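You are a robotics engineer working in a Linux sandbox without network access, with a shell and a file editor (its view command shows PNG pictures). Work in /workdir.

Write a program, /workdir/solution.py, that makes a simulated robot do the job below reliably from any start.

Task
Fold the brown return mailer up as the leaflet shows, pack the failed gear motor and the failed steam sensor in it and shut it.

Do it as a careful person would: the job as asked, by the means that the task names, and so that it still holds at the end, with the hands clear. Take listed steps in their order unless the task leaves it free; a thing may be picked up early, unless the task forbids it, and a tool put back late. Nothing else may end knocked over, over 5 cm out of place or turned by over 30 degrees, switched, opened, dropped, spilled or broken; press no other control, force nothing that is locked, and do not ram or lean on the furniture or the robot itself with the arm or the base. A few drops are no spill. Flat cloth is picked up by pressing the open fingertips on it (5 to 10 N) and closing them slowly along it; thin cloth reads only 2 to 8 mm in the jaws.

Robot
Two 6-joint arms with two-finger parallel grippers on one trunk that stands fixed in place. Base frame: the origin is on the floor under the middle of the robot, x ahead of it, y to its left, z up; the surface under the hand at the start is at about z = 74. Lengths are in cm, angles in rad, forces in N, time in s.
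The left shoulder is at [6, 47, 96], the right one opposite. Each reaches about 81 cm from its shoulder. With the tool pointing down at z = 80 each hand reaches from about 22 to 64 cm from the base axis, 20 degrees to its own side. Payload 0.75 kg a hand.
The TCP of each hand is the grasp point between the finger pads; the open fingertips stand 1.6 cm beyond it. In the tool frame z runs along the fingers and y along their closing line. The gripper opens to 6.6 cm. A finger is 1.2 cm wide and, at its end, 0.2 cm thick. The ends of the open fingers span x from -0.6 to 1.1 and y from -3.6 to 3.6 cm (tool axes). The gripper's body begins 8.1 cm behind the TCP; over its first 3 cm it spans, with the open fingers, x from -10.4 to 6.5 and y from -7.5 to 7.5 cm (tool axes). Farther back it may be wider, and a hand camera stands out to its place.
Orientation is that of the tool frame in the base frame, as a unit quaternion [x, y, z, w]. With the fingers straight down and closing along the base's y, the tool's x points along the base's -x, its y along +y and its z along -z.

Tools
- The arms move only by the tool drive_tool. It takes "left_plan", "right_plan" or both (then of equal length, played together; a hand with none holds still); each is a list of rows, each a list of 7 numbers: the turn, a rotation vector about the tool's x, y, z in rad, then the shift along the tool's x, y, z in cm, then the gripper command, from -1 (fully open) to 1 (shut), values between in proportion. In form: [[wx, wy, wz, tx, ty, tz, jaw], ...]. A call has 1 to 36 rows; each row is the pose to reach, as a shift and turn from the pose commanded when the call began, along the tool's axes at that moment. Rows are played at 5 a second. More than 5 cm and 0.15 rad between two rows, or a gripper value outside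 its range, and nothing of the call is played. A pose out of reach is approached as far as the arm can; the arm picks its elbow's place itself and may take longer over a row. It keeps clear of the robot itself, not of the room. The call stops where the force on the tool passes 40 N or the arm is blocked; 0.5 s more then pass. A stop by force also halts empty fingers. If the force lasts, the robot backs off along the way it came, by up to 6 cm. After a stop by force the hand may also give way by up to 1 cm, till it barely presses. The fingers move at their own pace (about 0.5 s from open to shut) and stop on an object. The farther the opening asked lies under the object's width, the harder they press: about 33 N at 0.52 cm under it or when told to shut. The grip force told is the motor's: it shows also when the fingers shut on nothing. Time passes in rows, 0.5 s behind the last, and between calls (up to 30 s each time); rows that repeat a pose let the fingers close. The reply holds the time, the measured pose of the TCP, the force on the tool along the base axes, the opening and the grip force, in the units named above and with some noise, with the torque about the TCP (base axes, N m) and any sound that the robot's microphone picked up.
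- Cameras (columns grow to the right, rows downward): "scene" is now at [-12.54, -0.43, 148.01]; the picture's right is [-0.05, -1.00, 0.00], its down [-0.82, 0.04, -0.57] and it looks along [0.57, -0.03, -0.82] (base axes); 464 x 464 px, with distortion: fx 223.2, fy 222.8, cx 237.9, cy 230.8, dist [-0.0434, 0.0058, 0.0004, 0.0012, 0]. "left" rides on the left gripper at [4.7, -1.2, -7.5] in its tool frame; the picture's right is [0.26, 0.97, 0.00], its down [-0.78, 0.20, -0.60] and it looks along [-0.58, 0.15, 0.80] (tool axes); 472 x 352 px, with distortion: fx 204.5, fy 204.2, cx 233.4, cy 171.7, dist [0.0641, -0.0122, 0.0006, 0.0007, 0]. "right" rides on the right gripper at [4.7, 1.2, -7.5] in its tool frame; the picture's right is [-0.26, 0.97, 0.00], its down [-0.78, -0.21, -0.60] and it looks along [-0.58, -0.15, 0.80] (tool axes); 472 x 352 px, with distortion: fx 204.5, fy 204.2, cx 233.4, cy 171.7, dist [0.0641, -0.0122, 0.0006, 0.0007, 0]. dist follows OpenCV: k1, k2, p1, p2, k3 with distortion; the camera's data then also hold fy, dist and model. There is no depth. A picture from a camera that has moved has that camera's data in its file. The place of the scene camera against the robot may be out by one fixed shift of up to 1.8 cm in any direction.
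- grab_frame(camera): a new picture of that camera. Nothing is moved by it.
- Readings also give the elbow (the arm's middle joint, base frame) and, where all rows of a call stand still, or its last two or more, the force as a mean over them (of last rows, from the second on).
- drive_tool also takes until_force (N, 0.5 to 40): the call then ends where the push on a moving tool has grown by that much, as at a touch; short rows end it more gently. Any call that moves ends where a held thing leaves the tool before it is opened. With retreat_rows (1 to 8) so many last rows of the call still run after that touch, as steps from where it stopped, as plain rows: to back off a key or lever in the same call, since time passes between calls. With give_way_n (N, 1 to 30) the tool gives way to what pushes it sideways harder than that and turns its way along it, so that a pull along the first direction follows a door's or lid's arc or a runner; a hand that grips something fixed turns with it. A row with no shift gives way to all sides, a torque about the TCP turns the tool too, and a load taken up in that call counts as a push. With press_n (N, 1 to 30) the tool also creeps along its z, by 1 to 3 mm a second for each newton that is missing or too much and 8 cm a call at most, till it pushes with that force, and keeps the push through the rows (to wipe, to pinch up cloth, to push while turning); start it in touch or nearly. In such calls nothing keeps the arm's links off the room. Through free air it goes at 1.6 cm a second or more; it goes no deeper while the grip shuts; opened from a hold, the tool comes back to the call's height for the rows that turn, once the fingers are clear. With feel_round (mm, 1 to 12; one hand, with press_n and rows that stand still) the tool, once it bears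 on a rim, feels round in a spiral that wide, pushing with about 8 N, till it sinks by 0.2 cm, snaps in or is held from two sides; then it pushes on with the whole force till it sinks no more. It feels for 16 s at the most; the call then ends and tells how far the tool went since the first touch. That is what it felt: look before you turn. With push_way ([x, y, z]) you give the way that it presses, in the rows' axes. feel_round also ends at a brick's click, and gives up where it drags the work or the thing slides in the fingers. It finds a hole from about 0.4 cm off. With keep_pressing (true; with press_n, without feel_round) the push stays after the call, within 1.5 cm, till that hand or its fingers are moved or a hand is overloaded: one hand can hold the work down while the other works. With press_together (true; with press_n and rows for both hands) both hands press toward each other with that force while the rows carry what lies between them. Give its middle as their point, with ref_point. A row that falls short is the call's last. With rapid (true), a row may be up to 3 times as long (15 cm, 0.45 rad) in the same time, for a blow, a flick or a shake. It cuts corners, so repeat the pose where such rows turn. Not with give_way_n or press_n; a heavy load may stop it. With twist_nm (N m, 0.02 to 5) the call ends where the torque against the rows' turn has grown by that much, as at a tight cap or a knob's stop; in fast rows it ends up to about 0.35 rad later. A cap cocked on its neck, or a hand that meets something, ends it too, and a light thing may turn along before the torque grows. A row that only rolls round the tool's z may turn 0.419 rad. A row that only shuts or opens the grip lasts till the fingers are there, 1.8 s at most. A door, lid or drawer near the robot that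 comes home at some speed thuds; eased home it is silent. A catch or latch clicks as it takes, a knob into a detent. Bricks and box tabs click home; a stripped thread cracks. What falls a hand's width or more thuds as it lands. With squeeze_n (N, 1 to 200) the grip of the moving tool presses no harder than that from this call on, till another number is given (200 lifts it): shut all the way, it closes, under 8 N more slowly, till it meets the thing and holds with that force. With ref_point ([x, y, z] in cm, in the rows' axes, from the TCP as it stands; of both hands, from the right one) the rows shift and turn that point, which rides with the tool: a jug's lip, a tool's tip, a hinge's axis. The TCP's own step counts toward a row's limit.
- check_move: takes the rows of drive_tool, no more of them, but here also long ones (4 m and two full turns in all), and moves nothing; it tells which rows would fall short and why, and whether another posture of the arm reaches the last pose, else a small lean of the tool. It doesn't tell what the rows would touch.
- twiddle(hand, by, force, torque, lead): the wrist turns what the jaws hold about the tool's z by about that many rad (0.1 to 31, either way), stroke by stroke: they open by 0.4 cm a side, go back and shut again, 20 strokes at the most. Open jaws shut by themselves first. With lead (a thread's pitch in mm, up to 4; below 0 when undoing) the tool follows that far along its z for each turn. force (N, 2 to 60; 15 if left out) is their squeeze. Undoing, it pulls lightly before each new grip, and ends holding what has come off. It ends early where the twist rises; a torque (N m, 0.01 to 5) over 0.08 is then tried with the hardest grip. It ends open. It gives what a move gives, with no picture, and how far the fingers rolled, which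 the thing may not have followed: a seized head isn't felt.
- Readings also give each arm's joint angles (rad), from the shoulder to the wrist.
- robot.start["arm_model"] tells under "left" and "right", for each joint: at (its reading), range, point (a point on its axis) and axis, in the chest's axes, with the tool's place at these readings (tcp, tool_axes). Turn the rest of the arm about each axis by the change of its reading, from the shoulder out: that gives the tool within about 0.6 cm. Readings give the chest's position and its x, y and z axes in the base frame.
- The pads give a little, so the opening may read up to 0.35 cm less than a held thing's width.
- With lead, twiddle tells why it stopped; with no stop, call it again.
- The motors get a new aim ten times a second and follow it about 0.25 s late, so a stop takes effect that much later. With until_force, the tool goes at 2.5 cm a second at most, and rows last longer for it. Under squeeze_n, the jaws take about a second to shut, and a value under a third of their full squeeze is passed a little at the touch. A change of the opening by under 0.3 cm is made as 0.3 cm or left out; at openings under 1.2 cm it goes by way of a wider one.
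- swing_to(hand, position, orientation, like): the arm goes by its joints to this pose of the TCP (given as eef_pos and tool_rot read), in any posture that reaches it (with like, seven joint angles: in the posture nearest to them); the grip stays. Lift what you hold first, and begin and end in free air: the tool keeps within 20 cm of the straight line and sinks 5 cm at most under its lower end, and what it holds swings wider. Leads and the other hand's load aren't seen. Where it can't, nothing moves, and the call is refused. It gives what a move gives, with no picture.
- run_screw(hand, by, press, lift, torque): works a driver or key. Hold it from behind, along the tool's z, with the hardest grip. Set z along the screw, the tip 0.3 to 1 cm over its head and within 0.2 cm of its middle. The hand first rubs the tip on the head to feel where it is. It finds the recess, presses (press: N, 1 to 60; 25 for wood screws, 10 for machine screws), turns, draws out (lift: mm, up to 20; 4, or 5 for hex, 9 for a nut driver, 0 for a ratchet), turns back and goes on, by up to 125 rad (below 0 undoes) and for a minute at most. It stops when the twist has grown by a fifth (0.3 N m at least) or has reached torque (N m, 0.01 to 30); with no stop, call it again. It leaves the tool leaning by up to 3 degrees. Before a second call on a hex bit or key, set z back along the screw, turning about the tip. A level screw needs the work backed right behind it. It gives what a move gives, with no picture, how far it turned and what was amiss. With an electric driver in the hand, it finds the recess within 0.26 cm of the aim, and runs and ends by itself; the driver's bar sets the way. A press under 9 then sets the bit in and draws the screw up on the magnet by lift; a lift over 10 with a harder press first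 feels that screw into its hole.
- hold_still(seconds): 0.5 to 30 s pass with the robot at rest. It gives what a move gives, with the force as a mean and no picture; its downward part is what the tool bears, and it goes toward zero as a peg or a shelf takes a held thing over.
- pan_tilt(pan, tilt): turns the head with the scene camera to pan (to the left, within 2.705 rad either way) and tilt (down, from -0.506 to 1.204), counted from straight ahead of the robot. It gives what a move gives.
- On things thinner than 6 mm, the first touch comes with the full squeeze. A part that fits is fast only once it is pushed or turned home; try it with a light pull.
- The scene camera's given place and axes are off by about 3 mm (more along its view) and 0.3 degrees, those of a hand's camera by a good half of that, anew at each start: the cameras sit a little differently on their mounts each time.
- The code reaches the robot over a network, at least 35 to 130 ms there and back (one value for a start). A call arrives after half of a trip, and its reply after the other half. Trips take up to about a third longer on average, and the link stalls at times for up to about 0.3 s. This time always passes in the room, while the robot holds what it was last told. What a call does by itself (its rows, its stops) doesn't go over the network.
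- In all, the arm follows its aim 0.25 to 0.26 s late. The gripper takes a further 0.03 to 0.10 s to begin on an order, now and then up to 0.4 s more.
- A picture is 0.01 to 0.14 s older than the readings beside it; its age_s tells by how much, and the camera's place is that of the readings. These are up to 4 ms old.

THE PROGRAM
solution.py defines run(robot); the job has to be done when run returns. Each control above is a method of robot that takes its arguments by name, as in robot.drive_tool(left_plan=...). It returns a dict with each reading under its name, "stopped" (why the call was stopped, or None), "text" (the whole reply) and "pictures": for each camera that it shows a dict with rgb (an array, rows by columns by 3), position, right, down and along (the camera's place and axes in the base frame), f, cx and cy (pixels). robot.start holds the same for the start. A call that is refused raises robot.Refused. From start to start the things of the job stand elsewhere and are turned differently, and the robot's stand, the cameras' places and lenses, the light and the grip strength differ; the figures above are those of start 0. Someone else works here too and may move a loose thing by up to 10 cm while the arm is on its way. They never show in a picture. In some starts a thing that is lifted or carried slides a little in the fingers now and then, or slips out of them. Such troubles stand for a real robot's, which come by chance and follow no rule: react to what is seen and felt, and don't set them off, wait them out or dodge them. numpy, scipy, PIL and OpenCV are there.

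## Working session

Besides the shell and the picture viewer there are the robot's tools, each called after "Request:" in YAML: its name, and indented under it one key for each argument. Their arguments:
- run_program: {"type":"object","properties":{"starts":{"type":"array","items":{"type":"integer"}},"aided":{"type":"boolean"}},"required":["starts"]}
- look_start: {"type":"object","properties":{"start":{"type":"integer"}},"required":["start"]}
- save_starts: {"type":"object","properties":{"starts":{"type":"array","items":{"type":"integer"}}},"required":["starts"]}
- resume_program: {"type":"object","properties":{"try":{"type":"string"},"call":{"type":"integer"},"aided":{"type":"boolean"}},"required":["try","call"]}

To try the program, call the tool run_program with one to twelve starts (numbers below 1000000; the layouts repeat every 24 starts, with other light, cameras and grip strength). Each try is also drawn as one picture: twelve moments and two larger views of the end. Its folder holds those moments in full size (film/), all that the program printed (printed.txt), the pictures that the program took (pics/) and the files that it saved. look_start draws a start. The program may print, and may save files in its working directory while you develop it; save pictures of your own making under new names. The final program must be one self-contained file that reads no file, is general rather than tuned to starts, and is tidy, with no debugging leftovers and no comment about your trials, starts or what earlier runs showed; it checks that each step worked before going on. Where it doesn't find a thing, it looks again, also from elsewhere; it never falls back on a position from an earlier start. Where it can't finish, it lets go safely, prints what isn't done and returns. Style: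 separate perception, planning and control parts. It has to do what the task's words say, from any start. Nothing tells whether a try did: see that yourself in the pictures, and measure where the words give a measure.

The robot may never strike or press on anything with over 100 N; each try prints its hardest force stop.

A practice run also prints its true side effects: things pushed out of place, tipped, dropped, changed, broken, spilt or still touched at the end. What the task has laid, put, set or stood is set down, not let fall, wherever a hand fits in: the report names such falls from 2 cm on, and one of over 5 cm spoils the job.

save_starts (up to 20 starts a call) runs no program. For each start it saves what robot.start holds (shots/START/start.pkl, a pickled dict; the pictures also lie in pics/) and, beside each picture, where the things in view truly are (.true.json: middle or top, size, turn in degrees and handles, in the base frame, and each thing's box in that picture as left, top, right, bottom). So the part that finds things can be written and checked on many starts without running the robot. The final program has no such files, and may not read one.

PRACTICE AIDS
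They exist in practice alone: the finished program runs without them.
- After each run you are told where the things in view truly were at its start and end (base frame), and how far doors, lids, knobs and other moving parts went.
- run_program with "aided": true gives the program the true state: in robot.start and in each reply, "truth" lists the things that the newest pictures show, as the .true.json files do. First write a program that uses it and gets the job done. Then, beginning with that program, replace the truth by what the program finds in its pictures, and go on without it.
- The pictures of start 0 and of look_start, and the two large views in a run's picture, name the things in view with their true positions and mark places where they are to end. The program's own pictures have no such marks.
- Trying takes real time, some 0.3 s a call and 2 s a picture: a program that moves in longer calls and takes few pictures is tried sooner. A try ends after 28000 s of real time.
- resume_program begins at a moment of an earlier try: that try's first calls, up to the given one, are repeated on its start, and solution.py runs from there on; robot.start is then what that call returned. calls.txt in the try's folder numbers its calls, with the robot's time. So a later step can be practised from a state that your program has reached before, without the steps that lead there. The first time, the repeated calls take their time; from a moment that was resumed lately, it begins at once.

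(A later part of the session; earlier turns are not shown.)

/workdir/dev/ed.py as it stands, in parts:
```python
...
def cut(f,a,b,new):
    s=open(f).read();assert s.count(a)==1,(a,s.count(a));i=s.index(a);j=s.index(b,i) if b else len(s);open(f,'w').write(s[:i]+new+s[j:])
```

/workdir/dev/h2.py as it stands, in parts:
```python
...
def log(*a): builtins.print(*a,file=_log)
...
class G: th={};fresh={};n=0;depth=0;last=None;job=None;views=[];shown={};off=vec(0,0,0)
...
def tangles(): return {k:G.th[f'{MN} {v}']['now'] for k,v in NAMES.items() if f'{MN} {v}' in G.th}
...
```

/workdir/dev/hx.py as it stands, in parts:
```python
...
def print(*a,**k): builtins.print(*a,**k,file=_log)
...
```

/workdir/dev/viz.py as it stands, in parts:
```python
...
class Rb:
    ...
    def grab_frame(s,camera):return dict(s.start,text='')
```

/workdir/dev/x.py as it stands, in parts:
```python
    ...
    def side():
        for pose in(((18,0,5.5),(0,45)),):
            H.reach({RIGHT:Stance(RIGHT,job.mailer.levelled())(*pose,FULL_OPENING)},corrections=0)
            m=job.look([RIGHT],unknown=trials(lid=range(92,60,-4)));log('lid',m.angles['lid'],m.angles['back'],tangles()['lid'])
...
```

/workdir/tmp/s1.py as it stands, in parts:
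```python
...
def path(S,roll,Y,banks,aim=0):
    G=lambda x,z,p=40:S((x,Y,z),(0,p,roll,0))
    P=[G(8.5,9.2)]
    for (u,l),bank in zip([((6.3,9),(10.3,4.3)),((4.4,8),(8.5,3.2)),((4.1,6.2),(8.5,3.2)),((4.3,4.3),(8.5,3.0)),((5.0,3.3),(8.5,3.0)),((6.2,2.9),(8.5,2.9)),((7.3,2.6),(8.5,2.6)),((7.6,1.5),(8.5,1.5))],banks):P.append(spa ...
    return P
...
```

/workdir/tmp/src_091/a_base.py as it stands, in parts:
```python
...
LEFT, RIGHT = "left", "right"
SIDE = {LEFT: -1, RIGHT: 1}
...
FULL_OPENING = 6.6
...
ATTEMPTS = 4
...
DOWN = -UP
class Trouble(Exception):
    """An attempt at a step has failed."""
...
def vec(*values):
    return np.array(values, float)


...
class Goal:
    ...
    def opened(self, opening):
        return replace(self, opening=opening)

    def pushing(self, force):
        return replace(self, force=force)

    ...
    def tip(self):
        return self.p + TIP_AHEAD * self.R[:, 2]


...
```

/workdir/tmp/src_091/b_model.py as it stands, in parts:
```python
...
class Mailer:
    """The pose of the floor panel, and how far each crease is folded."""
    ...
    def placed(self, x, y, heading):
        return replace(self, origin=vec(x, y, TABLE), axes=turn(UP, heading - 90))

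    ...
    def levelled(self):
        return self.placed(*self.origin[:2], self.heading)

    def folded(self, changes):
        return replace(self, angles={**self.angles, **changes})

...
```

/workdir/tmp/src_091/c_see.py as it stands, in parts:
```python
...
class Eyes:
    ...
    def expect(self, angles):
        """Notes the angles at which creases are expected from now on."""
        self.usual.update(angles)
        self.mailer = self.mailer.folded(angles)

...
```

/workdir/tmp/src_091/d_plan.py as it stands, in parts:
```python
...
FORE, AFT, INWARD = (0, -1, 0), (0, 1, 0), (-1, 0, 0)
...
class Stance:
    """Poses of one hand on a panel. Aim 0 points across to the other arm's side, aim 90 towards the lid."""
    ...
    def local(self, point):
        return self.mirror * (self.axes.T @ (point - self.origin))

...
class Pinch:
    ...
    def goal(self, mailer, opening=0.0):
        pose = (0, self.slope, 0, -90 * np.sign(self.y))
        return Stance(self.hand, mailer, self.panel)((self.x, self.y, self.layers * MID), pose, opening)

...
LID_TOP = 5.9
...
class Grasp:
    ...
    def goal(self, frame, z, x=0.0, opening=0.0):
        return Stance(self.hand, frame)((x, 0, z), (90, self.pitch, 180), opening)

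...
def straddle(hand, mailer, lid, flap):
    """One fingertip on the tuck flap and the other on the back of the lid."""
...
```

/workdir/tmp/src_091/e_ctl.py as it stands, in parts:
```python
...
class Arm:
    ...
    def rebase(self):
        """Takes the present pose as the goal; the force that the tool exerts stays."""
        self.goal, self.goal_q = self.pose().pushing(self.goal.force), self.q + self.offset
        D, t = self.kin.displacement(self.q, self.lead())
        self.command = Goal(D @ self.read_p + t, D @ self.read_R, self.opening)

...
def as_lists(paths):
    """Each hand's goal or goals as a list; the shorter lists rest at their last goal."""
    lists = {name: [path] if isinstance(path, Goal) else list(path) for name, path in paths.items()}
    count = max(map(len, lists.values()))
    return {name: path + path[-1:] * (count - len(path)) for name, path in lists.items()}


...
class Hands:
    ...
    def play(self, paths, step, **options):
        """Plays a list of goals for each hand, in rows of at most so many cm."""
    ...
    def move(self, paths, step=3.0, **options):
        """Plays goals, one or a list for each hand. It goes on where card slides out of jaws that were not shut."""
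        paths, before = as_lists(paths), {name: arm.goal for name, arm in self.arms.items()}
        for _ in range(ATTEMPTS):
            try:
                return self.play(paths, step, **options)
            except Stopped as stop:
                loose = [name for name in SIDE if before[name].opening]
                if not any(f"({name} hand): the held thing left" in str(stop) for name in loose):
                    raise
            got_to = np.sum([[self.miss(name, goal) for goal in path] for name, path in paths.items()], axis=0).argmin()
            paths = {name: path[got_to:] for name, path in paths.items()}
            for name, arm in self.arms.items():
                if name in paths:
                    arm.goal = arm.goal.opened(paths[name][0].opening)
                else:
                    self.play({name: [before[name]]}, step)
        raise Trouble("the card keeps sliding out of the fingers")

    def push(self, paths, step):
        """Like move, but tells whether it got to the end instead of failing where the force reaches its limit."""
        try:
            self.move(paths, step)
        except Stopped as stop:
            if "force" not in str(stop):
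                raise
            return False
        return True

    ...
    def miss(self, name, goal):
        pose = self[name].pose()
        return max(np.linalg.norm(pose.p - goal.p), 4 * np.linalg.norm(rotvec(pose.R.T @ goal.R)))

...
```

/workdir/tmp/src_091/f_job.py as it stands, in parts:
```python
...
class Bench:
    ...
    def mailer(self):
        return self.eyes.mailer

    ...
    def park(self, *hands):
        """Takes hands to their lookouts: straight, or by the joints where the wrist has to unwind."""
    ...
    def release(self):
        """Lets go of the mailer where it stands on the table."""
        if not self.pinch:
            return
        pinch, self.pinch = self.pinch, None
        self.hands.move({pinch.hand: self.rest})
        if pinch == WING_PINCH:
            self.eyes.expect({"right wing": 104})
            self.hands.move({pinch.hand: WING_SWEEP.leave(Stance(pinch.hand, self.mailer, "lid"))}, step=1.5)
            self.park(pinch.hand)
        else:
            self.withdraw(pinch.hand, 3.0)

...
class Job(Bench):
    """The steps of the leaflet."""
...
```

View /workdir/runs/092_start65/film.png

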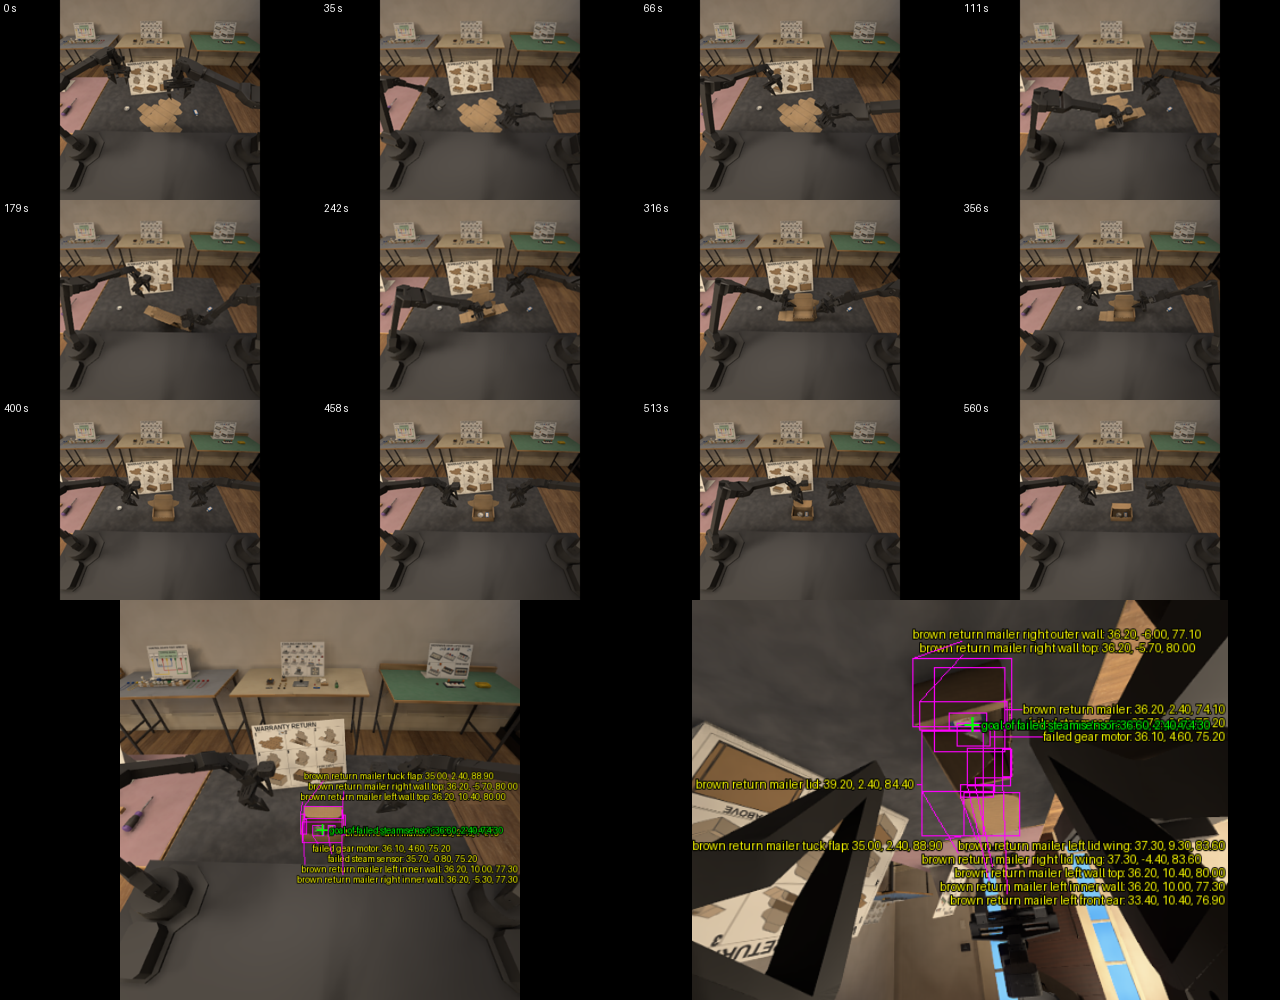

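```bash
cd /workdir && cp solution.py tmp/solution_092.py && dev/stub "attempts=3" && cat solution.py
```

```text
import sys; sys.path.insert(0,'/workdir/dev')
import h2
def run(robot): h2.run(robot,attempts=3)
```

Request:
run_program:
  starts: [63,65]
  aided: true

```text
start 63: the program ran to its end; ended at 575 s after 422 calls; force stops 1, the hardest at 40 N; side effects: none; picture: runs/093_start63/film.png
truly, at the start (base frame, cm): brown return mailer middle [38.3, 6.3, 74.1], turned -104.0 degrees; failed gear motor middle [44.4, 28.9, 74.9], turned -18.0 degrees; brown return mailer inside top [38.7, 6.3, 74.3], turned -104.0 degrees; failed steam sensor middle [32.5, -26.4, 74.9], turned -128.0 degrees; brown return mailer right wall top middle [34.9, -7.7, 74.1], turned to -0.0 degrees (shut 90.0, open 0.0); brown return mailer right inner wall middle [34.2, -10.8, 74.1], turned to -0.0 degrees (shut 90.0, open 0.0); brown return mailer right outer wall middle [35.7, -4.6, 74.1], turned to -0.0 degrees (shut 90.0, open 0.0); brown return mailer right front ear middle [28.5, -1.7, 74.1], turned to -0.0 degrees (shut 90.0, open 0.0); brown return mailer right back ear middle [43.4, -5.3, 74.1], turned to 0.0 degrees (shut 90.0, open 0.0); brown return mailer front wall middle [30.8, 8.2, 74.1], turned to 0.0 degrees (shut 90.0, open 0.0); brown return mailer back wall middle [45.9, 4.5, 74.1], turned to -0.0 degrees (shut 90.0, open 0.0); brown return mailer right lid wing middle [51.2, -6.3, 74.1], turned to 0.0 degrees (shut 90.0, open 0.0); brown return mailer lid middle [53.4, 2.7, 74.1], turned to -0.0 degrees (shut 90.0, open 0.0); brown return mailer left front ear middle [33.3, 18.0, 74.1], turned to -0.0 degrees (shut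 90.0, open 0.0); brown return mailer left outer wall middle [41.0, 17.3, 74.1], turned to -0.0 degrees (shut 90.0, open 0.0); brown return mailer left wall top middle [41.7, 20.4, 74.1], turned to -0.0 degrees (shut 90.0, open 0.0)
truly, at the end (base frame, cm): brown return mailer left wall top middle [36.5, 10.1, 80.0], turned to 81.0 degrees (shut 90.0, open 0.0); brown return mailer right wall top middle [35.6, -5.9, 80.0], turned to 80.6 degrees (shut 90.0, open 0.0); brown return mailer left outer wall middle [36.6, 10.4, 77.1], turned to 89.6 degrees (shut 90.0, open 0.0); brown return mailer right outer wall middle [35.5, -6.2, 77.1], turned to 89.6 degrees (shut 90.0, open 0.0); brown return mailer left inner wall middle [36.5, 9.7, 77.2], turned to 98.2 degrees (shut 90.0, open 0.0); brown return mailer left lid wing middle [36.6, 9.0, 77.6], turned to 96.1 degrees (shut 90.0, open 0.0); brown return mailer right inner wall middle [35.6, -5.5, 77.2], turned to 98.5 degrees (shut 90.0, open 0.0); brown return mailer lid middle [36.1, 2.1, 79.7], turned to 91.5 degrees (shut 90.0, open 0.0); brown return mailer back wall middle [40.9, 1.8, 77.1], turned to 91.3 degrees (shut 90.0, open 0.0); brown return mailer front wall middle [31.1, 2.4, 77.0], turned to 89.1 degrees (shut 90.0, open 0.0); leaflet middle [75.0, 0.9, 87.3], turned -86.0 degrees
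truly, parts that move: brown return mailer right wall top turns from 90 (shut) to 0 (open) degrees: -0 at the start, -0 to 89.5 on the way, 80.6 at the end; brown return mailer right inner wall turns from 90 (shut) to 0 (open) degrees: -0 at the start, -0 to 109.4 on the way, 98.5 at the end; brown return mailer right outer wall turns from 90 (shut) to 0 (open) degrees: -0 at the start, -0 to 90.6 on the way, 89.6 at the end; brown return mailer right front ear turns from 90 (shut) to 0 (open) degrees: -0 at the start, -17.5 to 172 on the way, 89.4 at the end; brown return mailer right back ear turns from 90 (shut) to 0 (open) degrees: 0 at the start, -23.4 to 172 on the way, 89.4 at the end; brown return mailer front wall turns from 90 (shut) to 0 (open) degrees: 0 at the start, 0 to 144.4 on the way, 89.1 at the end; brown return mailer back wall turns from 90 (shut) to 0 (open) degrees: -0 at the start, -0 to 140.9 on the way, 91.3 at the end; brown return mailer right lid wing turns from 90 (shut) to 0 (open) degrees: 0 at the start, 0 to 172 on the way, 103.3 at the end
Could not pack the gear motor: stopped in row 10 (left hand): the held thing left the tool; the commanded pose is now the measured one.
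ALL DONE (resume call 421) t=575

start 65: the program ran to its end; ended at 567 s after 425 calls; force stops 0; side effects: none; picture: runs/093_start65/film.png
truly, at the start (base frame, cm): brown return mailer middle [33.5, 5.2, 74.1], turned -128.0 degrees; failed gear motor middle [42.6, 32.7, 74.9], turned 84.0 degrees; brown return mailer inside top [33.8, 5.0, 74.3], turned -128.0 degrees; failed steam sensor middle [39.1, -26.2, 74.9], turned -169.0 degrees; brown return mailer right outer wall middle [26.6, -3.7, 74.1], turned to -0.0 degrees (shut 90.0, open 0.0); brown return mailer right wall top middle [24.6, -6.2, 74.1], turned to -0.0 degrees (shut 90.0, open 0.0); brown return mailer right back ear middle [33.3, -7.5, 74.1], turned to 0.0 degrees (shut 90.0, open 0.0); brown return mailer right inner wall middle [22.6, -8.7, 74.1], turned to -0.0 degrees (shut 90.0, open 0.0); brown return mailer left inner wall middle [44.3, 19.1, 74.1], turned to -0.0 degrees (shut 90.0, open 0.0); brown return mailer left wall top middle [42.4, 16.6, 74.1], turned to -0.0 degrees (shut 90.0, open 0.0); brown return mailer right front ear middle [21.2, 1.9, 74.1], turned to -0.0 degrees (shut 90.0, open 0.0); brown return mailer left front ear middle [33.6, 17.9, 74.1], turned to -0.0 degrees (shut 90.0, open 0.0); brown return mailer right lid wing middle [39.9, -11.6, 74.1], turned to 0.0 degrees (shut 90.0, open 0.0); brown return mailer left outer wall middle [40.4, 14.1, 74.1], turned to -0.0 degrees (shut 90.0, open 0.0); brown return mailer back wall middle [39.6, 0.4, 74.1], turned to -0.0 degrees (shut 90.0, open 0.0); brown return mailer front wall middle [27.3, 10.0, 74.1], turned to 0.0 degrees (shut 90.0, open 0.0)
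truly, at the end (base frame, cm): brown return mailer left wall top middle [36.3, 8.8, 80.0], turned to 81.5 degrees (shut 90.0, open 0.0); brown return mailer right wall top middle [35.8, -7.3, 80.0], turned to 78.2 degrees (shut 90.0, open 0.0); brown return mailer left outer wall middle [36.3, 9.1, 77.1], turned to 89.6 degrees (shut 90.0, open 0.0); brown return mailer right outer wall middle [35.8, -7.6, 77.1], turned to 89.6 degrees (shut 90.0, open 0.0); brown return mailer left inner wall middle [36.3, 8.4, 77.2], turned to 97.7 degrees (shut 90.0, open 0.0); brown return mailer left lid wing middle [36.4, 7.7, 77.6], turned to 95.6 degrees (shut 90.0, open 0.0); brown return mailer right inner wall middle [35.8, -6.9, 77.3], turned to 101.0 degrees (shut 90.0, open 0.0); brown return mailer lid middle [36.1, 0.7, 79.7], turned to 91.5 degrees (shut 90.0, open 0.0); brown return mailer front wall middle [31.1, 0.9, 77.0], turned to 89.1 degrees (shut 90.0, open 0.0); brown return mailer back wall middle [40.9, 0.6, 77.1], turned to 91.3 degrees (shut 90.0, open 0.0); leaflet middle [71.9, 13.5, 87.3], turned -81.0 degrees
truly, parts that move: brown return mailer right outer wall turns from 90 (shut) to 0 (open) degrees: -0 at the start, -0 to 90.5 on the way, 89.6 at the end; brown return mailer right wall top turns from 90 (shut) to 0 (open) degrees: -0 at the start, -0 to 89.5 on the way, 78.2 at the end; brown return mailer right back ear turns from 90 (shut) to 0 (open) degrees: 0 at the start, -25.2 to 172 on the way, 89.4 at the end; brown return mailer right inner wall turns from 90 (shut) to 0 (open) degrees: -0 at the start, -0 to 112.4 on the way, 101 at the end; brown return mailer left inner wall turns from 90 (shut) to 0 (open) degrees: -0 at the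 start, -0 to 109.4 on the way, 97.7 at the end; brown return mailer left wall top turns from 90 (shut) to 0 (open) degrees: -0 at the start, -0 to 99.4 on the way, 81.5 at the end; brown return mailer right front ear turns from 90 (shut) to 0 (open) degrees: -0 at the start, -17 to 172 on the way, 89.4 at the end; brown return mailer left front ear turns from 90 (shut) to 0 (open) degrees: -0 at the start, -17 to 172 on the way, 89.4 at the end
ALL DONE (resume call 424) t=566
```

```bash
cd /workdir && cat > tmp/pre.py <<'X'
import glob,sys,re,os,cv2,numpy as np
out=[]
for d in sys.argv[1:]:
    fs=sorted(glob.glob(f'runs/{d}/pics/*.png'))
    names=[os.path.basename(f)[:-4].split('_') for f in fs]
    # last (scene,right) pair that is not preceded/followed by left
    idx=[i for i in range(1,len(fs)) if names[i][1]=='right' and names[i-1][1]=='scene' and int(names[i][0])==int(names[i-1][0])+1]
    i=idx[-1]
    im=cv2.imread(fs[i]);cv2.putText(im,d+' '+names[i][0],(5,20),0,0.6,(0,255,255),1);out.append(im)
while len(out)%3:out.append(out[0]*0)
cv2.imwrite('tmp/side.png',np.vstack([np.hstack(out[i:i+3]) for i in range(0,len(out),3)]))
X
python tmp/pre.py 092_start63 092_start65 092_start66 092_start67 093_start63 093_start65; W=200 dev/lg 093 'fold_flap|lower_lid|press_lid|lid_angle' | sed 's/<shut_lid:[0-9]*//' | head -60
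```

```text
--- /workdir/runs/093_start63
[379] LOOK fold_flap:497 l 0.1s ag[0.99] d[-0.06 -0.18 -0.02] 0.3 lw=93/97 rfe=84/89 rbe=84/89 
[380] 514s reach fold_flap:503 | l [-0.1 10.1 19.2] e[-0. -0. 0.1] F[-4 6 2] w6.45 | motor[35.7, 3.1, 75.2] -35 t0
[381] 518s move fold_flap:506 | l [0.2 4.1 14.4] e[0.6 0.3 -0.7] F[4 -4 5] w6.6 | r [5.1 4.2 11.2] e[-0. 0.3 -0. ] F[1 -1 11] w0.5 | box[35.6, 1.4, 74.1] -1 t0 L=6 T=106 motor[35.8, 3.2, 
[382] 520s move fold_flap:506 | l [-0.1 3.7 13.6] e[0.1 0.2 -0.1] F[0 -2 5] w4.47 | r [5. 4.4 11.2] e[0. 0.5 -0. ] F[0 1 14] w0.47 | box[35.8, 1.4, 74.1] -3 t0 L=3 T=125 motor[36.0, 3.2, 
  !! 383 fold_flap:509 ['stopped in row 3 (left hand): the held thing left the tool; the commanded pose is now the measured one']
[384] 523s move fold_flap:509 | l [-0.5 2.9 13.9] e[-0.1 0.1 0.5] F[1 -1 5] w2.98 | r [5.1 4.2 11.2] e[0.1 0.2 -0. ] F[-8 8 0] w0.47 | box[35.8, 1.5, 74.1] -4 t0 T=118 motor[36.0, 3.2, 75
[385] 524s move release:85<fold_flap:510 | r [5.1 4.3 11.2] e[0.1 0.2 -0. ] F[-5 7 -4] w0.47 | box[35.7, 1.5, 74.1] -4 t0
[386] 526s move release:88<fold_flap:510 | r [11.8 2.2 13.2] e[0.1 -0.1 -0.1] F[-4 4 -7] w6.05 | L=5 rw=130
[389] LOOK fold_flap:511 r 0.1s ag[0.92, 0.98] d[-0.04  0.04  0.04] 0.3 lw=101/96 rfe=81/89 rbe=81/89 rw=104/130 
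[390] 530s move lower_lid:520 | l [-0.5 0.6 12.7] e[-0.5 -0.5 0.1] F[-10 6 4] w3.05 | box[35.7, 1.5, 74.2] -4 t0 L=22 rw=127 motor[36.0, 3.2, 75.3] -36 t0
[391] 532s move lower_lid:520 | l [-0.4 -1. 11.2] e[-0.3 -0.5 -0.2] F[-9 5 2] w3.05 | box[35.7, 1.7, 74.1] -4 t0 L=37 rw=124 motor[36.0, 3.4, 75.2] -36 t0 sensor[35.7, -1.5, 75.2] -4 t0
[392] 534s move lower_lid:520 | l [-0.4 -2.1 9.9] e[0.1 -0.2 -0.1] F[-2 0 5] w3.0 | box[35.9, 2.1, 74.1] -3 t0 L=50 rw=121 motor[36.0, 3.9, 75.2] -36 t0 sensor[35.8, -1.1, 75.2] -3 t0
[393] 536s move lower_lid:520 | l [-0.4 -3. 8. ] e[0.1 -0.4 -0.5] F[1 -2 4] w3.3 | box[36.0, 2.1, 74.1] -3 t0 L=65 T=107 rw=103 motor[36.2, 3.9, 75.2] -36 t0 sensor[35.9, -1.1, 75.2] -4 t
[394] 537s move lower_lid:520 | l [-0.4 -3.2 6.9] e[0.2 -0.4 -0.4] F[0 0 6] w3.95 | box[36.0, 2.1, 74.1] -4 t0 L=73 T=102
[395] 539s move lower_lid:520 | l [-0.4 -3.3 6. ] e[0.2 -0.4 -0.4] F[-1 -2 6] w4.35 | L=80 T=98
[396] 540s move lower_lid:525 | l [-0.7 -3.2 6.7] e[-0.1 0.6 0.4] F[5 -4 1] w4.65 | L=82
[397] 542s move lower_lid:525 | l [-0.8 -4.3 6.7] e[-0.2 0.4 0.5] F[4 -4 2] w6.6 |
[398] 542s move lower_lid:525 | l [-1. -4.2 6.5] e[-0.4 0.5 0.7] F[0 1 5] w6.6 |
[399] 544s move lower_lid:525 | l [-0.6 -4.3 9.7] e[-0. 0.4 0. ] F[-2 1 -5] w6.6 |
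[400] 546s reach park:37<lower_lid:527 | l [17.5 -0.6 18.1] e[0.1 -0.2 0.1] F[-3 4 -3] w6.6 | r [18.6 -0. 17.9] e[-0. 0.2 -0.1] F[1 0 2] w6.35 |
[403] LOOK lid_angle:542 lr 0.2s ag[0.99, 0.98] d[-0.13  0.02  0.09] 0.6 T=87/96 lfe=82/89 lbe=81/89 lw=92/96 rfe=84/89 rbe=84/89 rw=99/103 
[404] 548s reach lid_angle:542 | r [20.1 -1.4 5.3] e[0.1 -0.5 -0.2] F[-1 0 3] w6.35 |
[407] LOOK lid_angle:544 lr 0.2s ag[0.93, 0.93] d[-0.07 -0.18  0.04] 0.5 T=90/96 lw=92/96 rw=99/103 
[408] 550s reach park:37<lid_angle:546 | r [18.1 0.1 17.9] e[-0.1 0. -0.1] F[0 1 -4] w6.35 |
[409] 552s reach press_lid:532 | l [-0.2 -3.1 8.5] e[-0. 0.1 0. ] F[0 0 3] w0.0 |
[410] 555s move press_lid:534 | l [-0.1 -3.3 5.7] e[0.1 -0. -0.1] F[1 -2 12] w0.0 | L=92 T=88
[411] 568s wait press_lid:537 |
[412] 569s move press_lid:538 | l [-0.3 -3.1 9.7] e[-0.1 0.1 -0.3] F[-2 2 -4] w0.0 |
[413] 571s reach park:37<press_lid:539 | l [17.9 -0.2 18. ] e[0.1 -0. 0. ] F[-3 6 -1] w6.6 | r [18.4 0.1 17.8] e[0.2 -0. -0.2] F[-2 4 1] w6.35 |
[416] LOOK lid_angle:542 lr 0.2s ag[0.99, 0.99] d[-0.1  -0.1   0.12] 0.5 L=84/92 T=84/88 lfe=80/89 lw=92/96 rfe=85/89 rbe=85/89 
[417] 573s reach lid_angle:542 | r [20. -1. 5.4] e[-0.1 -0. -0.1] F[-2 2 2] w6.35 |
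[420] LOOK lid_angle:544 lr 0.2s ag[0.96, 0.98] d[-0.05 -0.19  0.07] -0.0 T=92/88 lw=92/96 lt=88/81 li=102/98 
[421] 575s reach park:37<lid_angle:546 | r [18.3 -0.1 17.8] e[0.1 -0. -0.2] F[-2 1 -5] w6.35 |
--- /workdir/runs/093_start65
[382] LOOK fold_flap:497 l 0.1s ag[0.99] d[-0.04  0.23 -0.02] -0.0 lfe=85/89 lbe=84/89 
[383] 508s reach fold_flap:503 | l [0.2 10.2 19.3] e[-0. 0.1 0.2] F[-7 8 2] w6.38 | motor[35.9, 2.9, 75.3] 52 t0
[384] 512s move fold_flap:506 | l [0.6 4.2 14.2] e[0.4 0.2 -0.9] F[3 -3 5] w6.61 | r [5.2 4.7 11.3] e[0.2 0.5 0.1] F[3 -3 13] w0.43 | box[36.0, 0.7, 74.4] -1 t3 L=6 T=107 motor[36.0, 2.9,
[385] 513s move fold_flap:506 | l [0.4 4.2 13.5] e[0.1 0.3 -0.2] F[-1 1 4] w4.47 | r [5.1 4.8 11.3] e[0.2 0.5 0.1] F[1 2 12] w0.43 | box[36.0, 0.7, 74.2] -2 t1 L=3 T=126 motor[36.0, 2.9, 
[386] 515s move fold_flap:509 | l [0.3 3.6 14.3] e[0.1 0.5 1. ] F[7 -5 1] w3.04 | r [5.1 4.7 11.3] e[0.2 0.4 0.1] F[5 -2 10] w0.43 | box[36.0, 0.7, 74.2] -2 t0 T=114 motor[35.9, 2.9, 75.3
[387] 516s move release:85<fold_flap:510 | r [5.1 4.7 11.3] e[0.2 0.4 0.1] F[4 -2 5] w0.43 | motor[36.0, 2.9, 75.3] 52 t0
[388] 518s move release:88<fold_flap:510 | r [11.6 2.5 13.2] e[0.1 0.1 0.1] F[-5 5 -6] w5.83 | box[36.0, 0.7, 74.1] -2 t0 T=112 rw=104 motor[36.0, 2.9, 75.2] 52 t0
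[391] LOOK fold_flap:511 r 0.1s ag[0.91, 0.97] d[0.04 0.2  0.01] 0.4  
[392] 522s move lower_lid:520 | l [-0.2 1.3 13.4] e[-0.4 -0.2 0.6] F[-6 6 3] w3.02 | L=16 T=116
[393] 523s move lower_lid:520 | l [-0.2 -0.6 12.1] e[-0.4 -0.5 0.4] F[-8 7 0] w3.07 | box[36.0, 0.7, 74.2] -2 t0 L=32
[394] 525s move lower_lid:520 | l [-0.3 -1.8 10.8] e[-0.5 -0.4 0.6] F[-1 1 5] w3.04 | box[36.0, 0.7, 74.1] -2 t0 L=44
[395] 527s move lower_lid:520 | l [-0.4 -2.6 9.3] e[-0.6 -0.6 0.6] F[-3 1 5] w3.16 | L=56 T=111
[396] 528s move lower_lid:520 | l [-0.4 -2.9 8.1] e[-0.6 -0.7 0.5] F[-1 0 4] w3.62 | L=65 T=106
[397] 529s move lower_lid:520 | l [-0.3 -2.9 7.3] e[-0.5 -0.4 0.6] F[-1 0 6] w4.26 | L=69 T=104
[398] 531s move lower_lid:525 | l [-0. -3.1 7.9] e[-0.1 0.3 0.3] F[7 -5 0] w4.87 | box[36.0, 0.8, 74.1] -2 t0 L=72 motor[36.0, 3.0, 75.2] 51 t0
[399] 532s move lower_lid:525 | l [-0.1 -4.1 7.9] e[-0.1 0.3 0.3] F[6 -3 2] w6.61 |
[400] 534s move lower_lid:525 | l [-0.2 -4.2 6.4] e[-0.3 0.2 0.6] F[-1 0 5] w6.58 | L=85 T=94
[401] 536s move lower_lid:525 | l [0. -4.2 9.6] e[-0. 0.2 -0.1] F[-1 1 -5] w6.61 |
[402] 538s reach park:37<lower_lid:527 | l [18.3 -0.1 18.1] e[0.2 -0. 0.1] F[-3 7 -2] w6.61 | r [17.9 0. 17.6] e[0. -0.1 -0.4] F[3 -4 0] w6.44 |
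[405] LOOK lid_angle:542 lr 0.1s ag[1.0, 0.99] d[-0.03 -0.09  0.09] -0.1 T=83/94 lw=92/96 rfe=83/89 rbe=82/89 
[406] 540s reach lid_angle:542 | r [20. -0.6 5.7] e[-0.1 0.5 0.2] F[-1 2 2] w6.44 |
[409] LOOK lid_angle:544 lr 0.2s ag[1.0, 0.99] d[ 0.01 -0.06  0.07] 0.0 lfe=82/89 lw=91/96 
[410] 541s reach park:37<lid_angle:546 | r [18.3 -0.4 18. ] e[0.3 -0.4 0. ] F[-1 0 -4] w6.44 |
[412] 544s reach press_lid:532 | l [0.2 -3.2 8. ] e[0.2 0. -0.5] F[-8 6 -2] w0.0 |
[413] 547s move press_lid:534 | l [0.2 -3.2 5.9] e[0.3 0. -0. ] F[5 -4 15] w0.0 | L=92 T=88
```

View /workdir/tmp/side.png

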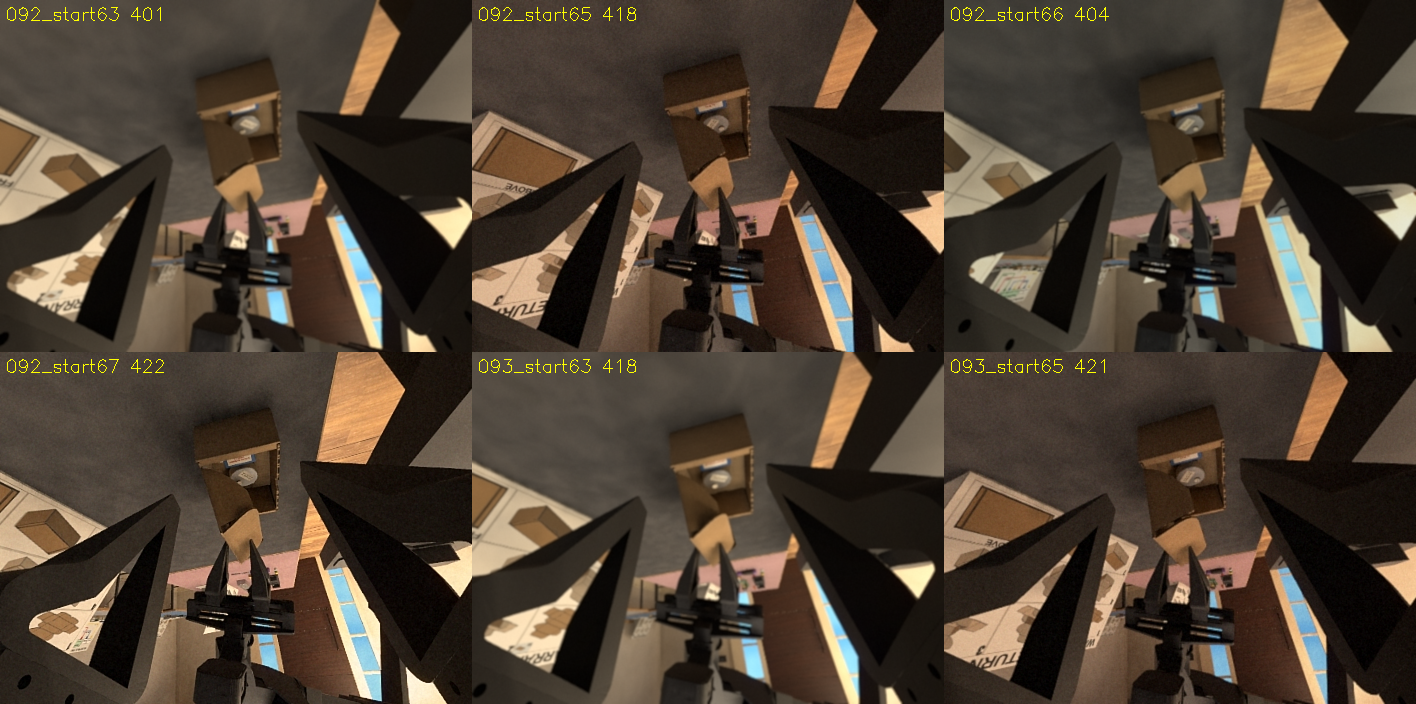

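```bash
cd /workdir && cat > solution.py <<'X'
def run(robot):
    print(robot.start['text'][:300].replace('\n',' | '))
    for cam in ('right','scene'):
        r=robot.grab_frame(camera=cam)
        print([(t['name'].replace('brown return mailer','m'),t.get('now',(t['centre'],t.get('yaw'),t.get('tilt')))) for t in r['truth'] if t['name'].endswith(('mailer','lid','flap','front wall','wing'))])
    print(robot.start['left_gripper_width'],robot.start['left_grip_force'],robot.start['left_force'])
X
```

```text
(no output)
```

Request:
resume_program:
  try: "092_start63"
  call: 378
  aided: true

```text
start 63: the program ran to its end; ended at 512 s after 2 calls; force stops 0; side effects: wr box lid is still touched; wr box flap is still touched; picture: runs/094_start63/film.png
truly, at the start (base frame, cm): brown return mailer middle [38.3, 6.3, 74.1], turned -104.0 degrees; failed gear motor middle [44.4, 28.9, 74.9], turned -18.0 degrees; brown return mailer inside top [38.7, 6.3, 74.3], turned -104.0 degrees; failed steam sensor middle [32.5, -26.4, 74.9], turned -128.0 degrees; brown return mailer right wall top middle [34.9, -7.7, 74.1], turned to -0.0 degrees (shut 90.0, open 0.0); brown return mailer right inner wall middle [34.2, -10.8, 74.1], turned to -0.0 degrees (shut 90.0, open 0.0); brown return mailer right outer wall middle [35.7, -4.6, 74.1], turned to -0.0 degrees (shut 90.0, open 0.0); brown return mailer right front ear middle [28.5, -1.7, 74.1], turned to -0.0 degrees (shut 90.0, open 0.0); brown return mailer right back ear middle [43.4, -5.3, 74.1], turned to 0.0 degrees (shut 90.0, open 0.0); brown return mailer front wall middle [30.8, 8.2, 74.1], turned to 0.0 degrees (shut 90.0, open 0.0); brown return mailer back wall middle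 [45.9, 4.5, 74.1], turned to -0.0 degrees (shut 90.0, open 0.0); brown return mailer right lid wing middle [51.2, -6.3, 74.1], turned to 0.0 degrees (shut 90.0, open 0.0); brown return mailer lid middle [53.4, 2.7, 74.1], turned to -0.0 degrees (shut 90.0, open 0.0); brown return mailer left front ear middle [33.3, 18.0, 74.1], turned to -0.0 degrees (shut 90.0, open 0.0); brown return mailer left outer wall middle [41.0, 17.3, 74.1], turned to -0.0 degrees (shut 90.0, open 0.0); brown return mailer left wall top middle [41.7, 20.4, 74.1], turned to -0.0 degrees (shut 90.0, open 0.0)
truly, at the end (base frame, cm): brown return mailer middle [36.2, 0.6, 74.1], turned -92.0 degrees; failed gear motor middle [36.2, 2.5, 75.2], turned -50.0 degrees; brown return mailer inside top [36.6, 0.5, 74.3], turned -92.0 degrees; brown return mailer tuck flap middle [32.3, 0.7, 82.5], turned to 107.9 degrees (shut 90.0, open 0.0); brown return mailer lid middle [36.9, 0.5, 82.4], turned to 56.9 degrees (shut 90.0, open 0.0); brown return mailer front wall middle [31.3, 0.7, 77.0], turned to 91.4 degrees (shut 90.0, open 0.0); brown return mailer right lid wing middle [35.6, -6.1, 80.7], turned to 103.3 degrees (shut 90.0, open 0.0); brown return mailer left lid wing middle [36.0, 7.5, 80.7], turned to 96.6 degrees (shut 90.0, open 0.0); brown return mailer right wall top middle [35.9, -7.5, 80.0], turned to 80.6 degrees (shut 90.0, open 0.0); brown return mailer left wall top middle [36.4, 8.6, 80.0], turned to 82.1 degrees (shut 90.0, open 0.0); brown return mailer left front ear middle [33.7, 8.6, 76.8], turned to 89.4 degrees (shut 90.0, open 0.0); brown return mailer right front ear middle [33.2, -7.4, 76.8], turned to 89.4 degrees (shut 90.0, open 0.0); brown return mailer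 right inner wall middle [35.9, -7.1, 77.2], turned to 98.6 degrees (shut 90.0, open 0.0); brown return mailer left inner wall middle [36.4, 8.2, 77.2], turned to 97.1 degrees (shut 90.0, open 0.0); brown return mailer back wall middle [41.0, 0.4, 77.1], turned to 91.3 degrees (shut 90.0, open 0.0); brown return mailer left outer wall middle [36.4, 8.9, 77.1], turned to 89.6 degrees (shut 90.0, open 0.0)
truly, parts that move: brown return mailer right wall top turns from 90 (shut) to 0 (open) degrees: -0 at the start, -0 to 90.5 on the way, 80.6 at the end; brown return mailer right inner wall turns from 90 (shut) to 0 (open) degrees: -0 at the start, -0 to 105.9 on the way, 98.6 at the end; brown return mailer right outer wall turns from 90 (shut) to 0 (open) degrees: -0 at the start, -0 to 90.4 on the way, 89.6 at the end; brown return mailer right front ear turns from 90 (shut) to 0 (open) degrees: -0 at the start, -18.2 to 172 on the way, 89.4 at the end; brown return mailer right back ear turns from 90 (shut) to 0 (open) degrees: 0 at the start, -24.8 to 172 on the way, 89.4 at the end; brown return mailer front wall turns from 90 (shut) to 0 (open) degrees: 0 at the start, 0 to 144.6 on the way, 91.4 at the end; brown return mailer back wall turns from 90 (shut) to 0 (open) degrees: -0 at the start, -0 to 140.5 on the way, 91.3 at the end; brown return mailer right lid wing turns from 90 (shut) to 0 (open) degrees: 0 at the start, 0 to 172 on the way, 103.3 at the end
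time: 512.0 | left_eef_pos: [32.13, 0.02, 84.43] | left_tool_rot: [0.73, 0.604, 0.105, 0.301] | left_force: [-2.6, 2.1, 8.9] | left_wrist_torque: [0.15, -0.04, 0.16] | left_gripper_width: 3.4 | left_grip_force: 2.5 | left_joint angles: [1.201, 0.524, 0.0, 1.717, -0.846, 0.515, 0.113] | left_elbow: [13.3, 28.21, 118
[('m', ([36.2, 0.6, 74.1], -92.0, 0)), ('m tuck flap', 104.3), ('m lid', 57.0), ('m front wall', 91.2), ('m right lid wing', 103.3), ('m left lid wing', 96.6)]
[('m', ([36.2, 0.6, 74.1], -92.0, 0)), ('m tuck flap', 104.3), ('m lid', 57.0), ('m front wall', 91.2), ('m right lid wing', 103.3), ('m left lid wing', 96.6)]
3.4 2.5 [-2.6, 2.1, 8.9]
```

Request:
resume_program:
  try: "092_start65"
  call: 393
  aided: true

```text
start 65: the program ran to its end; ended at 519 s after 2 calls; force stops 0; side effects: wr box lid is still touched; wr box flap is still touched; picture: runs/095_start65/film.png
truly, at the start (base frame, cm): brown return mailer middle [33.5, 5.2, 74.1], turned -128.0 degrees; failed gear motor middle [42.6, 32.7, 74.9], turned 84.0 degrees; brown return mailer inside top [33.8, 5.0, 74.3], turned -128.0 degrees; failed steam sensor middle [39.1, -26.2, 74.9], turned -169.0 degrees; brown return mailer right outer wall middle [26.6, -3.7, 74.1], turned to -0.0 degrees (shut 90.0, open 0.0); brown return mailer right wall top middle [24.6, -6.2, 74.1], turned to -0.0 degrees (shut 90.0, open 0.0); brown return mailer right back ear middle [33.3, -7.5, 74.1], turned to 0.0 degrees (shut 90.0, open 0.0); brown return mailer right inner wall middle [22.6, -8.7, 74.1], turned to -0.0 degrees (shut 90.0, open 0.0); brown return mailer left inner wall middle [44.3, 19.1, 74.1], turned to -0.0 degrees (shut 90.0, open 0.0); brown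 return mailer left wall top middle [42.4, 16.6, 74.1], turned to -0.0 degrees (shut 90.0, open 0.0); brown return mailer right front ear middle [21.2, 1.9, 74.1], turned to -0.0 degrees (shut 90.0, open 0.0); brown return mailer left front ear middle [33.6, 17.9, 74.1], turned to -0.0 degrees (shut 90.0, open 0.0); brown return mailer right lid wing middle [39.9, -11.6, 74.1], turned to 0.0 degrees (shut 90.0, open 0.0); brown return mailer left outer wall middle [40.4, 14.1, 74.1], turned to -0.0 degrees (shut 90.0, open 0.0); brown return mailer back wall middle [39.6, 0.4, 74.1], turned to -0.0 degrees (shut 90.0, open 0.0); brown return mailer front wall middle [27.3, 10.0, 74.1], turned to 0.0 degrees (shut 90.0, open 0.0)
truly, at the end (base frame, cm): brown return mailer middle [36.8, 1.7, 74.1], turned -91.0 degrees; failed gear motor middle [36.9, 3.9, 75.2], turned 50.0 degrees; brown return mailer inside top [37.2, 1.7, 74.3], turned -91.0 degrees; failed steam sensor middle [36.3, -1.5, 75.2], turned 178.0 degrees; brown return mailer tuck flap middle [34.2, 1.8, 84.5], turned to 115.3 degrees (shut 90.0, open 0.0); brown return mailer lid middle [38.4, 1.7, 83.4], turned to 41.3 degrees (shut 90.0, open 0.0); brown return mailer left lid wing middle [37.0, 8.7, 82.0], turned to 96.6 degrees (shut 90.0, open 0.0); brown return mailer right lid wing middle [36.7, -5.0, 82.1], turned to 103.4 degrees (shut 90.0, open 0.0); brown return mailer front wall middle [31.9, 1.8, 77.0], turned to 89.5 degrees (shut 90.0, open 0.0); brown return mailer left wall top middle [37.0, 9.7, 80.0], turned to 79.7 degrees (shut 90.0, open 0.0); brown return mailer right wall top middle [36.6, -6.3, 80.0], turned to 78.8 degrees (shut 90.0, open 0.0); brown return mailer back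 wall middle [41.6, 1.6, 77.1], turned to 91.3 degrees (shut 90.0, open 0.0); brown return mailer left inner wall middle [37.0, 9.4, 77.3], turned to 99.4 degrees (shut 90.0, open 0.0); brown return mailer right inner wall middle [36.6, -5.9, 77.3], turned to 100.3 degrees (shut 90.0, open 0.0); brown return mailer left outer wall middle [37.0, 10.1, 77.1], turned to 89.6 degrees (shut 90.0, open 0.0); brown return mailer right outer wall middle [36.6, -6.6, 77.1], turned to 89.6 degrees (shut 90.0, open 0.0)
truly, parts that move: brown return mailer right outer wall turns from 90 (shut) to 0 (open) degrees: -0 at the start, -0 to 90.5 on the way, 89.6 at the end; brown return mailer right wall top turns from 90 (shut) to 0 (open) degrees: -0 at the start, -0 to 89.4 on the way, 78.8 at the end; brown return mailer right back ear turns from 90 (shut) to 0 (open) degrees: 0 at the start, -24.5 to 172 on the way, 89.4 at the end; brown return mailer right inner wall turns from 90 (shut) to 0 (open) degrees: -0 at the start, -0 to 109.8 on the way, 100.3 at the end; brown return mailer left inner wall turns from 90 (shut) to 0 (open) degrees: -0 at the start, -0.2 to 104.3 on the way, 99.4 at the end; brown return mailer left wall top turns from 90 (shut) to 0 (open) degrees: -0 at the start, -0.3 to 99.2 on the way, 79.7 at the end; brown return mailer right front ear turns from 90 (shut) to 0 (open) degrees: -0 at the start, -14.4 to 172 on the way, 89.4 at the end; brown return mailer left front ear turns from 90 (shut) to 0 (open) degrees: -0 at the start, -14.4 to 172 on the way, 89.4 at the end
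time: 519.3 | left_eef_pos: [35.27, 2.51, 86.52] | left_tool_rot: [0.709, 0.672, -0.044, 0.211] | left_force: [-2.0, 3.2, 0.5] | left_wrist_torque: [-0.13, -0.08, 0.02] | left_gripper_width: 3.13 | left_grip_force: 3.0 | left_joint angles: [0.984, 0.476, 0.0, 1.627, 0.023, 0.604, -0.658] | left_elbow: [16.6, 31.1, 
[('m', ([36.8, 1.7, 74.1], -91.0, 0)), ('m tuck flap', 115.3), ('m lid', 41.4), ('m left lid wing', 96.6), ('m right lid wing', 103.4), ('m front wall', 89.5)]
[('m', ([36.8, 1.7, 74.1], -91.0, 0)), ('m tuck flap', 115.3), ('m lid', 41.3), ('m left lid wing', 96.6), ('m right lid wing', 103.4), ('m front wall', 89.5)]
3.13 3.0 [-2.0, 3.2, 0.5]
```

```bash
cd /workdir && cat dev/ed.py; dev/lg 093 '=== 1[45]'; ls runs/*/snap_15.pkl | tail -22 | tr '\n' ' '; for d in runs/08[5-9]* runs/090*; do grep -H '=== 15' $d/log.txt; done
```

```text
import os;os.chdir('/workdir')
A,B,C,P,E,J=['src/'+f for f in('a_base.py','b_model.py','c_see.py','d_plan.py','e_ctl.py','f_job.py')]
def sub(f,a,b,n=1):
    s=open(f).read();assert s.count(a)>=1,(f,a);assert n==0 or s.count(a)==n,(f,a,s.count(a));open(f,'w').write(s.replace(a,b))
def cut(f,a,b,new):
    s=open(f).read();assert s.count(a)==1,(a,s.count(a));i=s.index(a);j=s.index(b,i) if b else len(s);open(f,'w').write(s[:i]+new+s[j:])
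--- /workdir/runs/093_start63
=== 14 fold the wings (resume call 352) t=473
=== 15 shut the lid (resume call 377) t=511
--- /workdir/runs/093_start65
=== 14 fold the wings (resume call 354) t=467
=== 15 shut the lid (resume call 380) t=505
runs/080_start2/snap_15.pkl runs/084_start2/snap_15.pkl runs/085_start2/snap_15.pkl runs/086_start24/snap_15.pkl runs/086_start25/snap_15.pkl runs/086_start27/snap_15.pkl runs/086_start28/snap_15.pkl runs/086_start30/snap_15.pkl runs/086_start31/snap_15.pkl runs/086_start35/snap_15.pkl runs/086_start37/snap_15.pkl runs/087_start39/snap_15.pkl runs/087_start40/snap_15.pkl runs/087_start41/snap_15.pkl runs/087_start46/snap_15.pkl runs/087_start53/snap_15.pkl runs/089_start42/snap_15.pkl runs/093_start63/snap_15.pkl runs/093_start65/snap_15.pkl runs/085_start2/log.txt:=== 15 shut the lid (resume call 432) t=580
runs/086_start24/log.txt:=== 15 shut the lid (resume call 361) t=500
runs/086_start25/log.txt:=== 15 shut the lid (resume call 377) t=516
runs/086_start27/log.txt:=== 15 shut the lid (resume call 391) t=511
runs/086_start28/log.txt:=== 15 shut the lid (resume call 354) t=480
runs/086_start30/log.txt:=== 15 shut the lid (resume call 389) t=528
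runs/086_start31/log.txt:=== 15 shut the lid (resume call 380) t=504
runs/086_start35/log.txt:=== 15 shut the lid (resume call 366) t=521
runs/086_start37/log.txt:=== 15 shut the lid (resume call 353) t=512
runs/087_start39/log.txt:=== 15 shut the lid (resume call 416) t=568
runs/087_start40/log.txt:=== 15 shut the lid (resume call 407) t=587
runs/087_start41/log.txt:=== 15 shut the lid (resume call 412) t=552
runs/087_start46/log.txt:=== 15 shut the lid (resume call 370) t=488
runs/087_start53/log.txt:=== 15 shut the lid (resume call 414) t=585
runs/089_start42/log.txt:=== 15 shut the lid (resume call 375) t=517
```

```bash
cd /workdir && cat > tmp/e1.py <<'X'
import sys;sys.path.insert(0,'/workdir/dev')
from ed import *
cut(E,"        paths, before = as_lists(paths), {name: arm.goal","    def push(self",'''        paths, before, idle = as_lists(paths), {name: arm.goal for name, arm in self.arms.items()}, {}
        for _ in range(2 * ATTEMPTS):
            try:
                if idle:
                    self.play(idle, step)
                return self.play(paths, step, **options)
            except Stopped as stop:
                loose = [name for name in SIDE if before[name].opening]
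                if not any(f"({name} hand): the held thing left" in str(stop) for name in loose):
                    raise
            got_to = np.sum([[self.miss(name, goal) for goal in path] for name, path in paths.items()], axis=0).argmin()
            paths = {name: path[got_to:] for name, path in paths.items()}
            idle = {name: [goal] for name, goal in before.items() if name not in paths}
            for name, path in paths.items():
                self[name].goal = self[name].goal.opened(path[0].opening)
        raise Trouble("the card keeps sliding out of the fingers")

''')
X
python tmp/e1.py; cat > dev/x_lid.py <<'X'
import h2,f_job
from f_job import *
def patch(table):
    def lower_lid(self):
        hands, hand, box = self.hands, LEFT, self.mailer.levelled()
        stance = Stance(hand, box)
        for lid, flap, opening in table:
            g=straddle(hand, box, lid, flap)
            hands.move({hand: g.opened(opening or g.opening).pushing(4 * DOWN)}, step=0.5)
            h2.log('   grip',h2.G.last['left_grip_force'],'planned',round(g.opening,2),{k:round(v,1) for k,v in h2.tangles().items() if k in('lid','flap','front','right wing')})
        _, y, z = stance.tip(hands[hand], AFT)
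        hands[hand].rebase()
        for height, bank, opening, step in ((z - 0.4, 10, 4.8, 0.4), (z - 0.6, 5, FULL_OPENING, 0.5),
                                            (LID_TOP + 0.2, 5, FULL_OPENING, 0.3), (10, 5, FULL_OPENING, 0.7)):
            hands.move({hand: stance((0, y, height), (0, 74, 0, bank), opening, AFT)}, step=step)
        self.eyes.expect({"lid": 85, "flap": 92, "right wing": 100})
        self.park()
    Job.lower_lid=lower_lid
X
cat > solution.py <<'X'
import sys; sys.path.insert(0,'/workdir/dev')
import h2,x_lid
x_lid.patch([(15,122,2.6),(30,122,2.4),(45,122,2.4),(55,122,2.4),(63,122,2.6),(68,116,3.3),(72,110,0)])
def run(robot): h2.run(robot,resume=('093_start65',15),attempts=1)
X
cd src && python -c "
from f_job import *
m=Mailer(vec(0,0,0),np.eye(3)).placed(36,0,0).folded({'back':89,'front':89})
for l,f in ((3,122),(15,122),(30,122),(45,122),(55,122),(57,120),(63,122),(65,116),(68,116),(72,110)):
    g=straddle(LEFT,m,l,f);print(l,f,round(g.opening,2),Stance(LEFT,m).local(g.tip).round(2))
"
```

```text
3 122 3.06 [-0.    3.42 13.39]
15 122 3.06 [ 0.   1.9 12.9]
30 122 3.06 [-0.    0.2  11.86]
45 122 3.06 [ 0.   -1.17 10.41]
55 122 3.17 [ 0.   -1.71  9.17]
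57 120 3.28 [-0.   -1.86  8.93]
63 122 3.4 [-0.   -1.87  8.09]
65 116 3.65 [ 0.   -2.14  7.86]
68 116 3.77 [ 0.   -2.13  7.44]
72 110 4.13 [-0.   -2.33  6.91]
```

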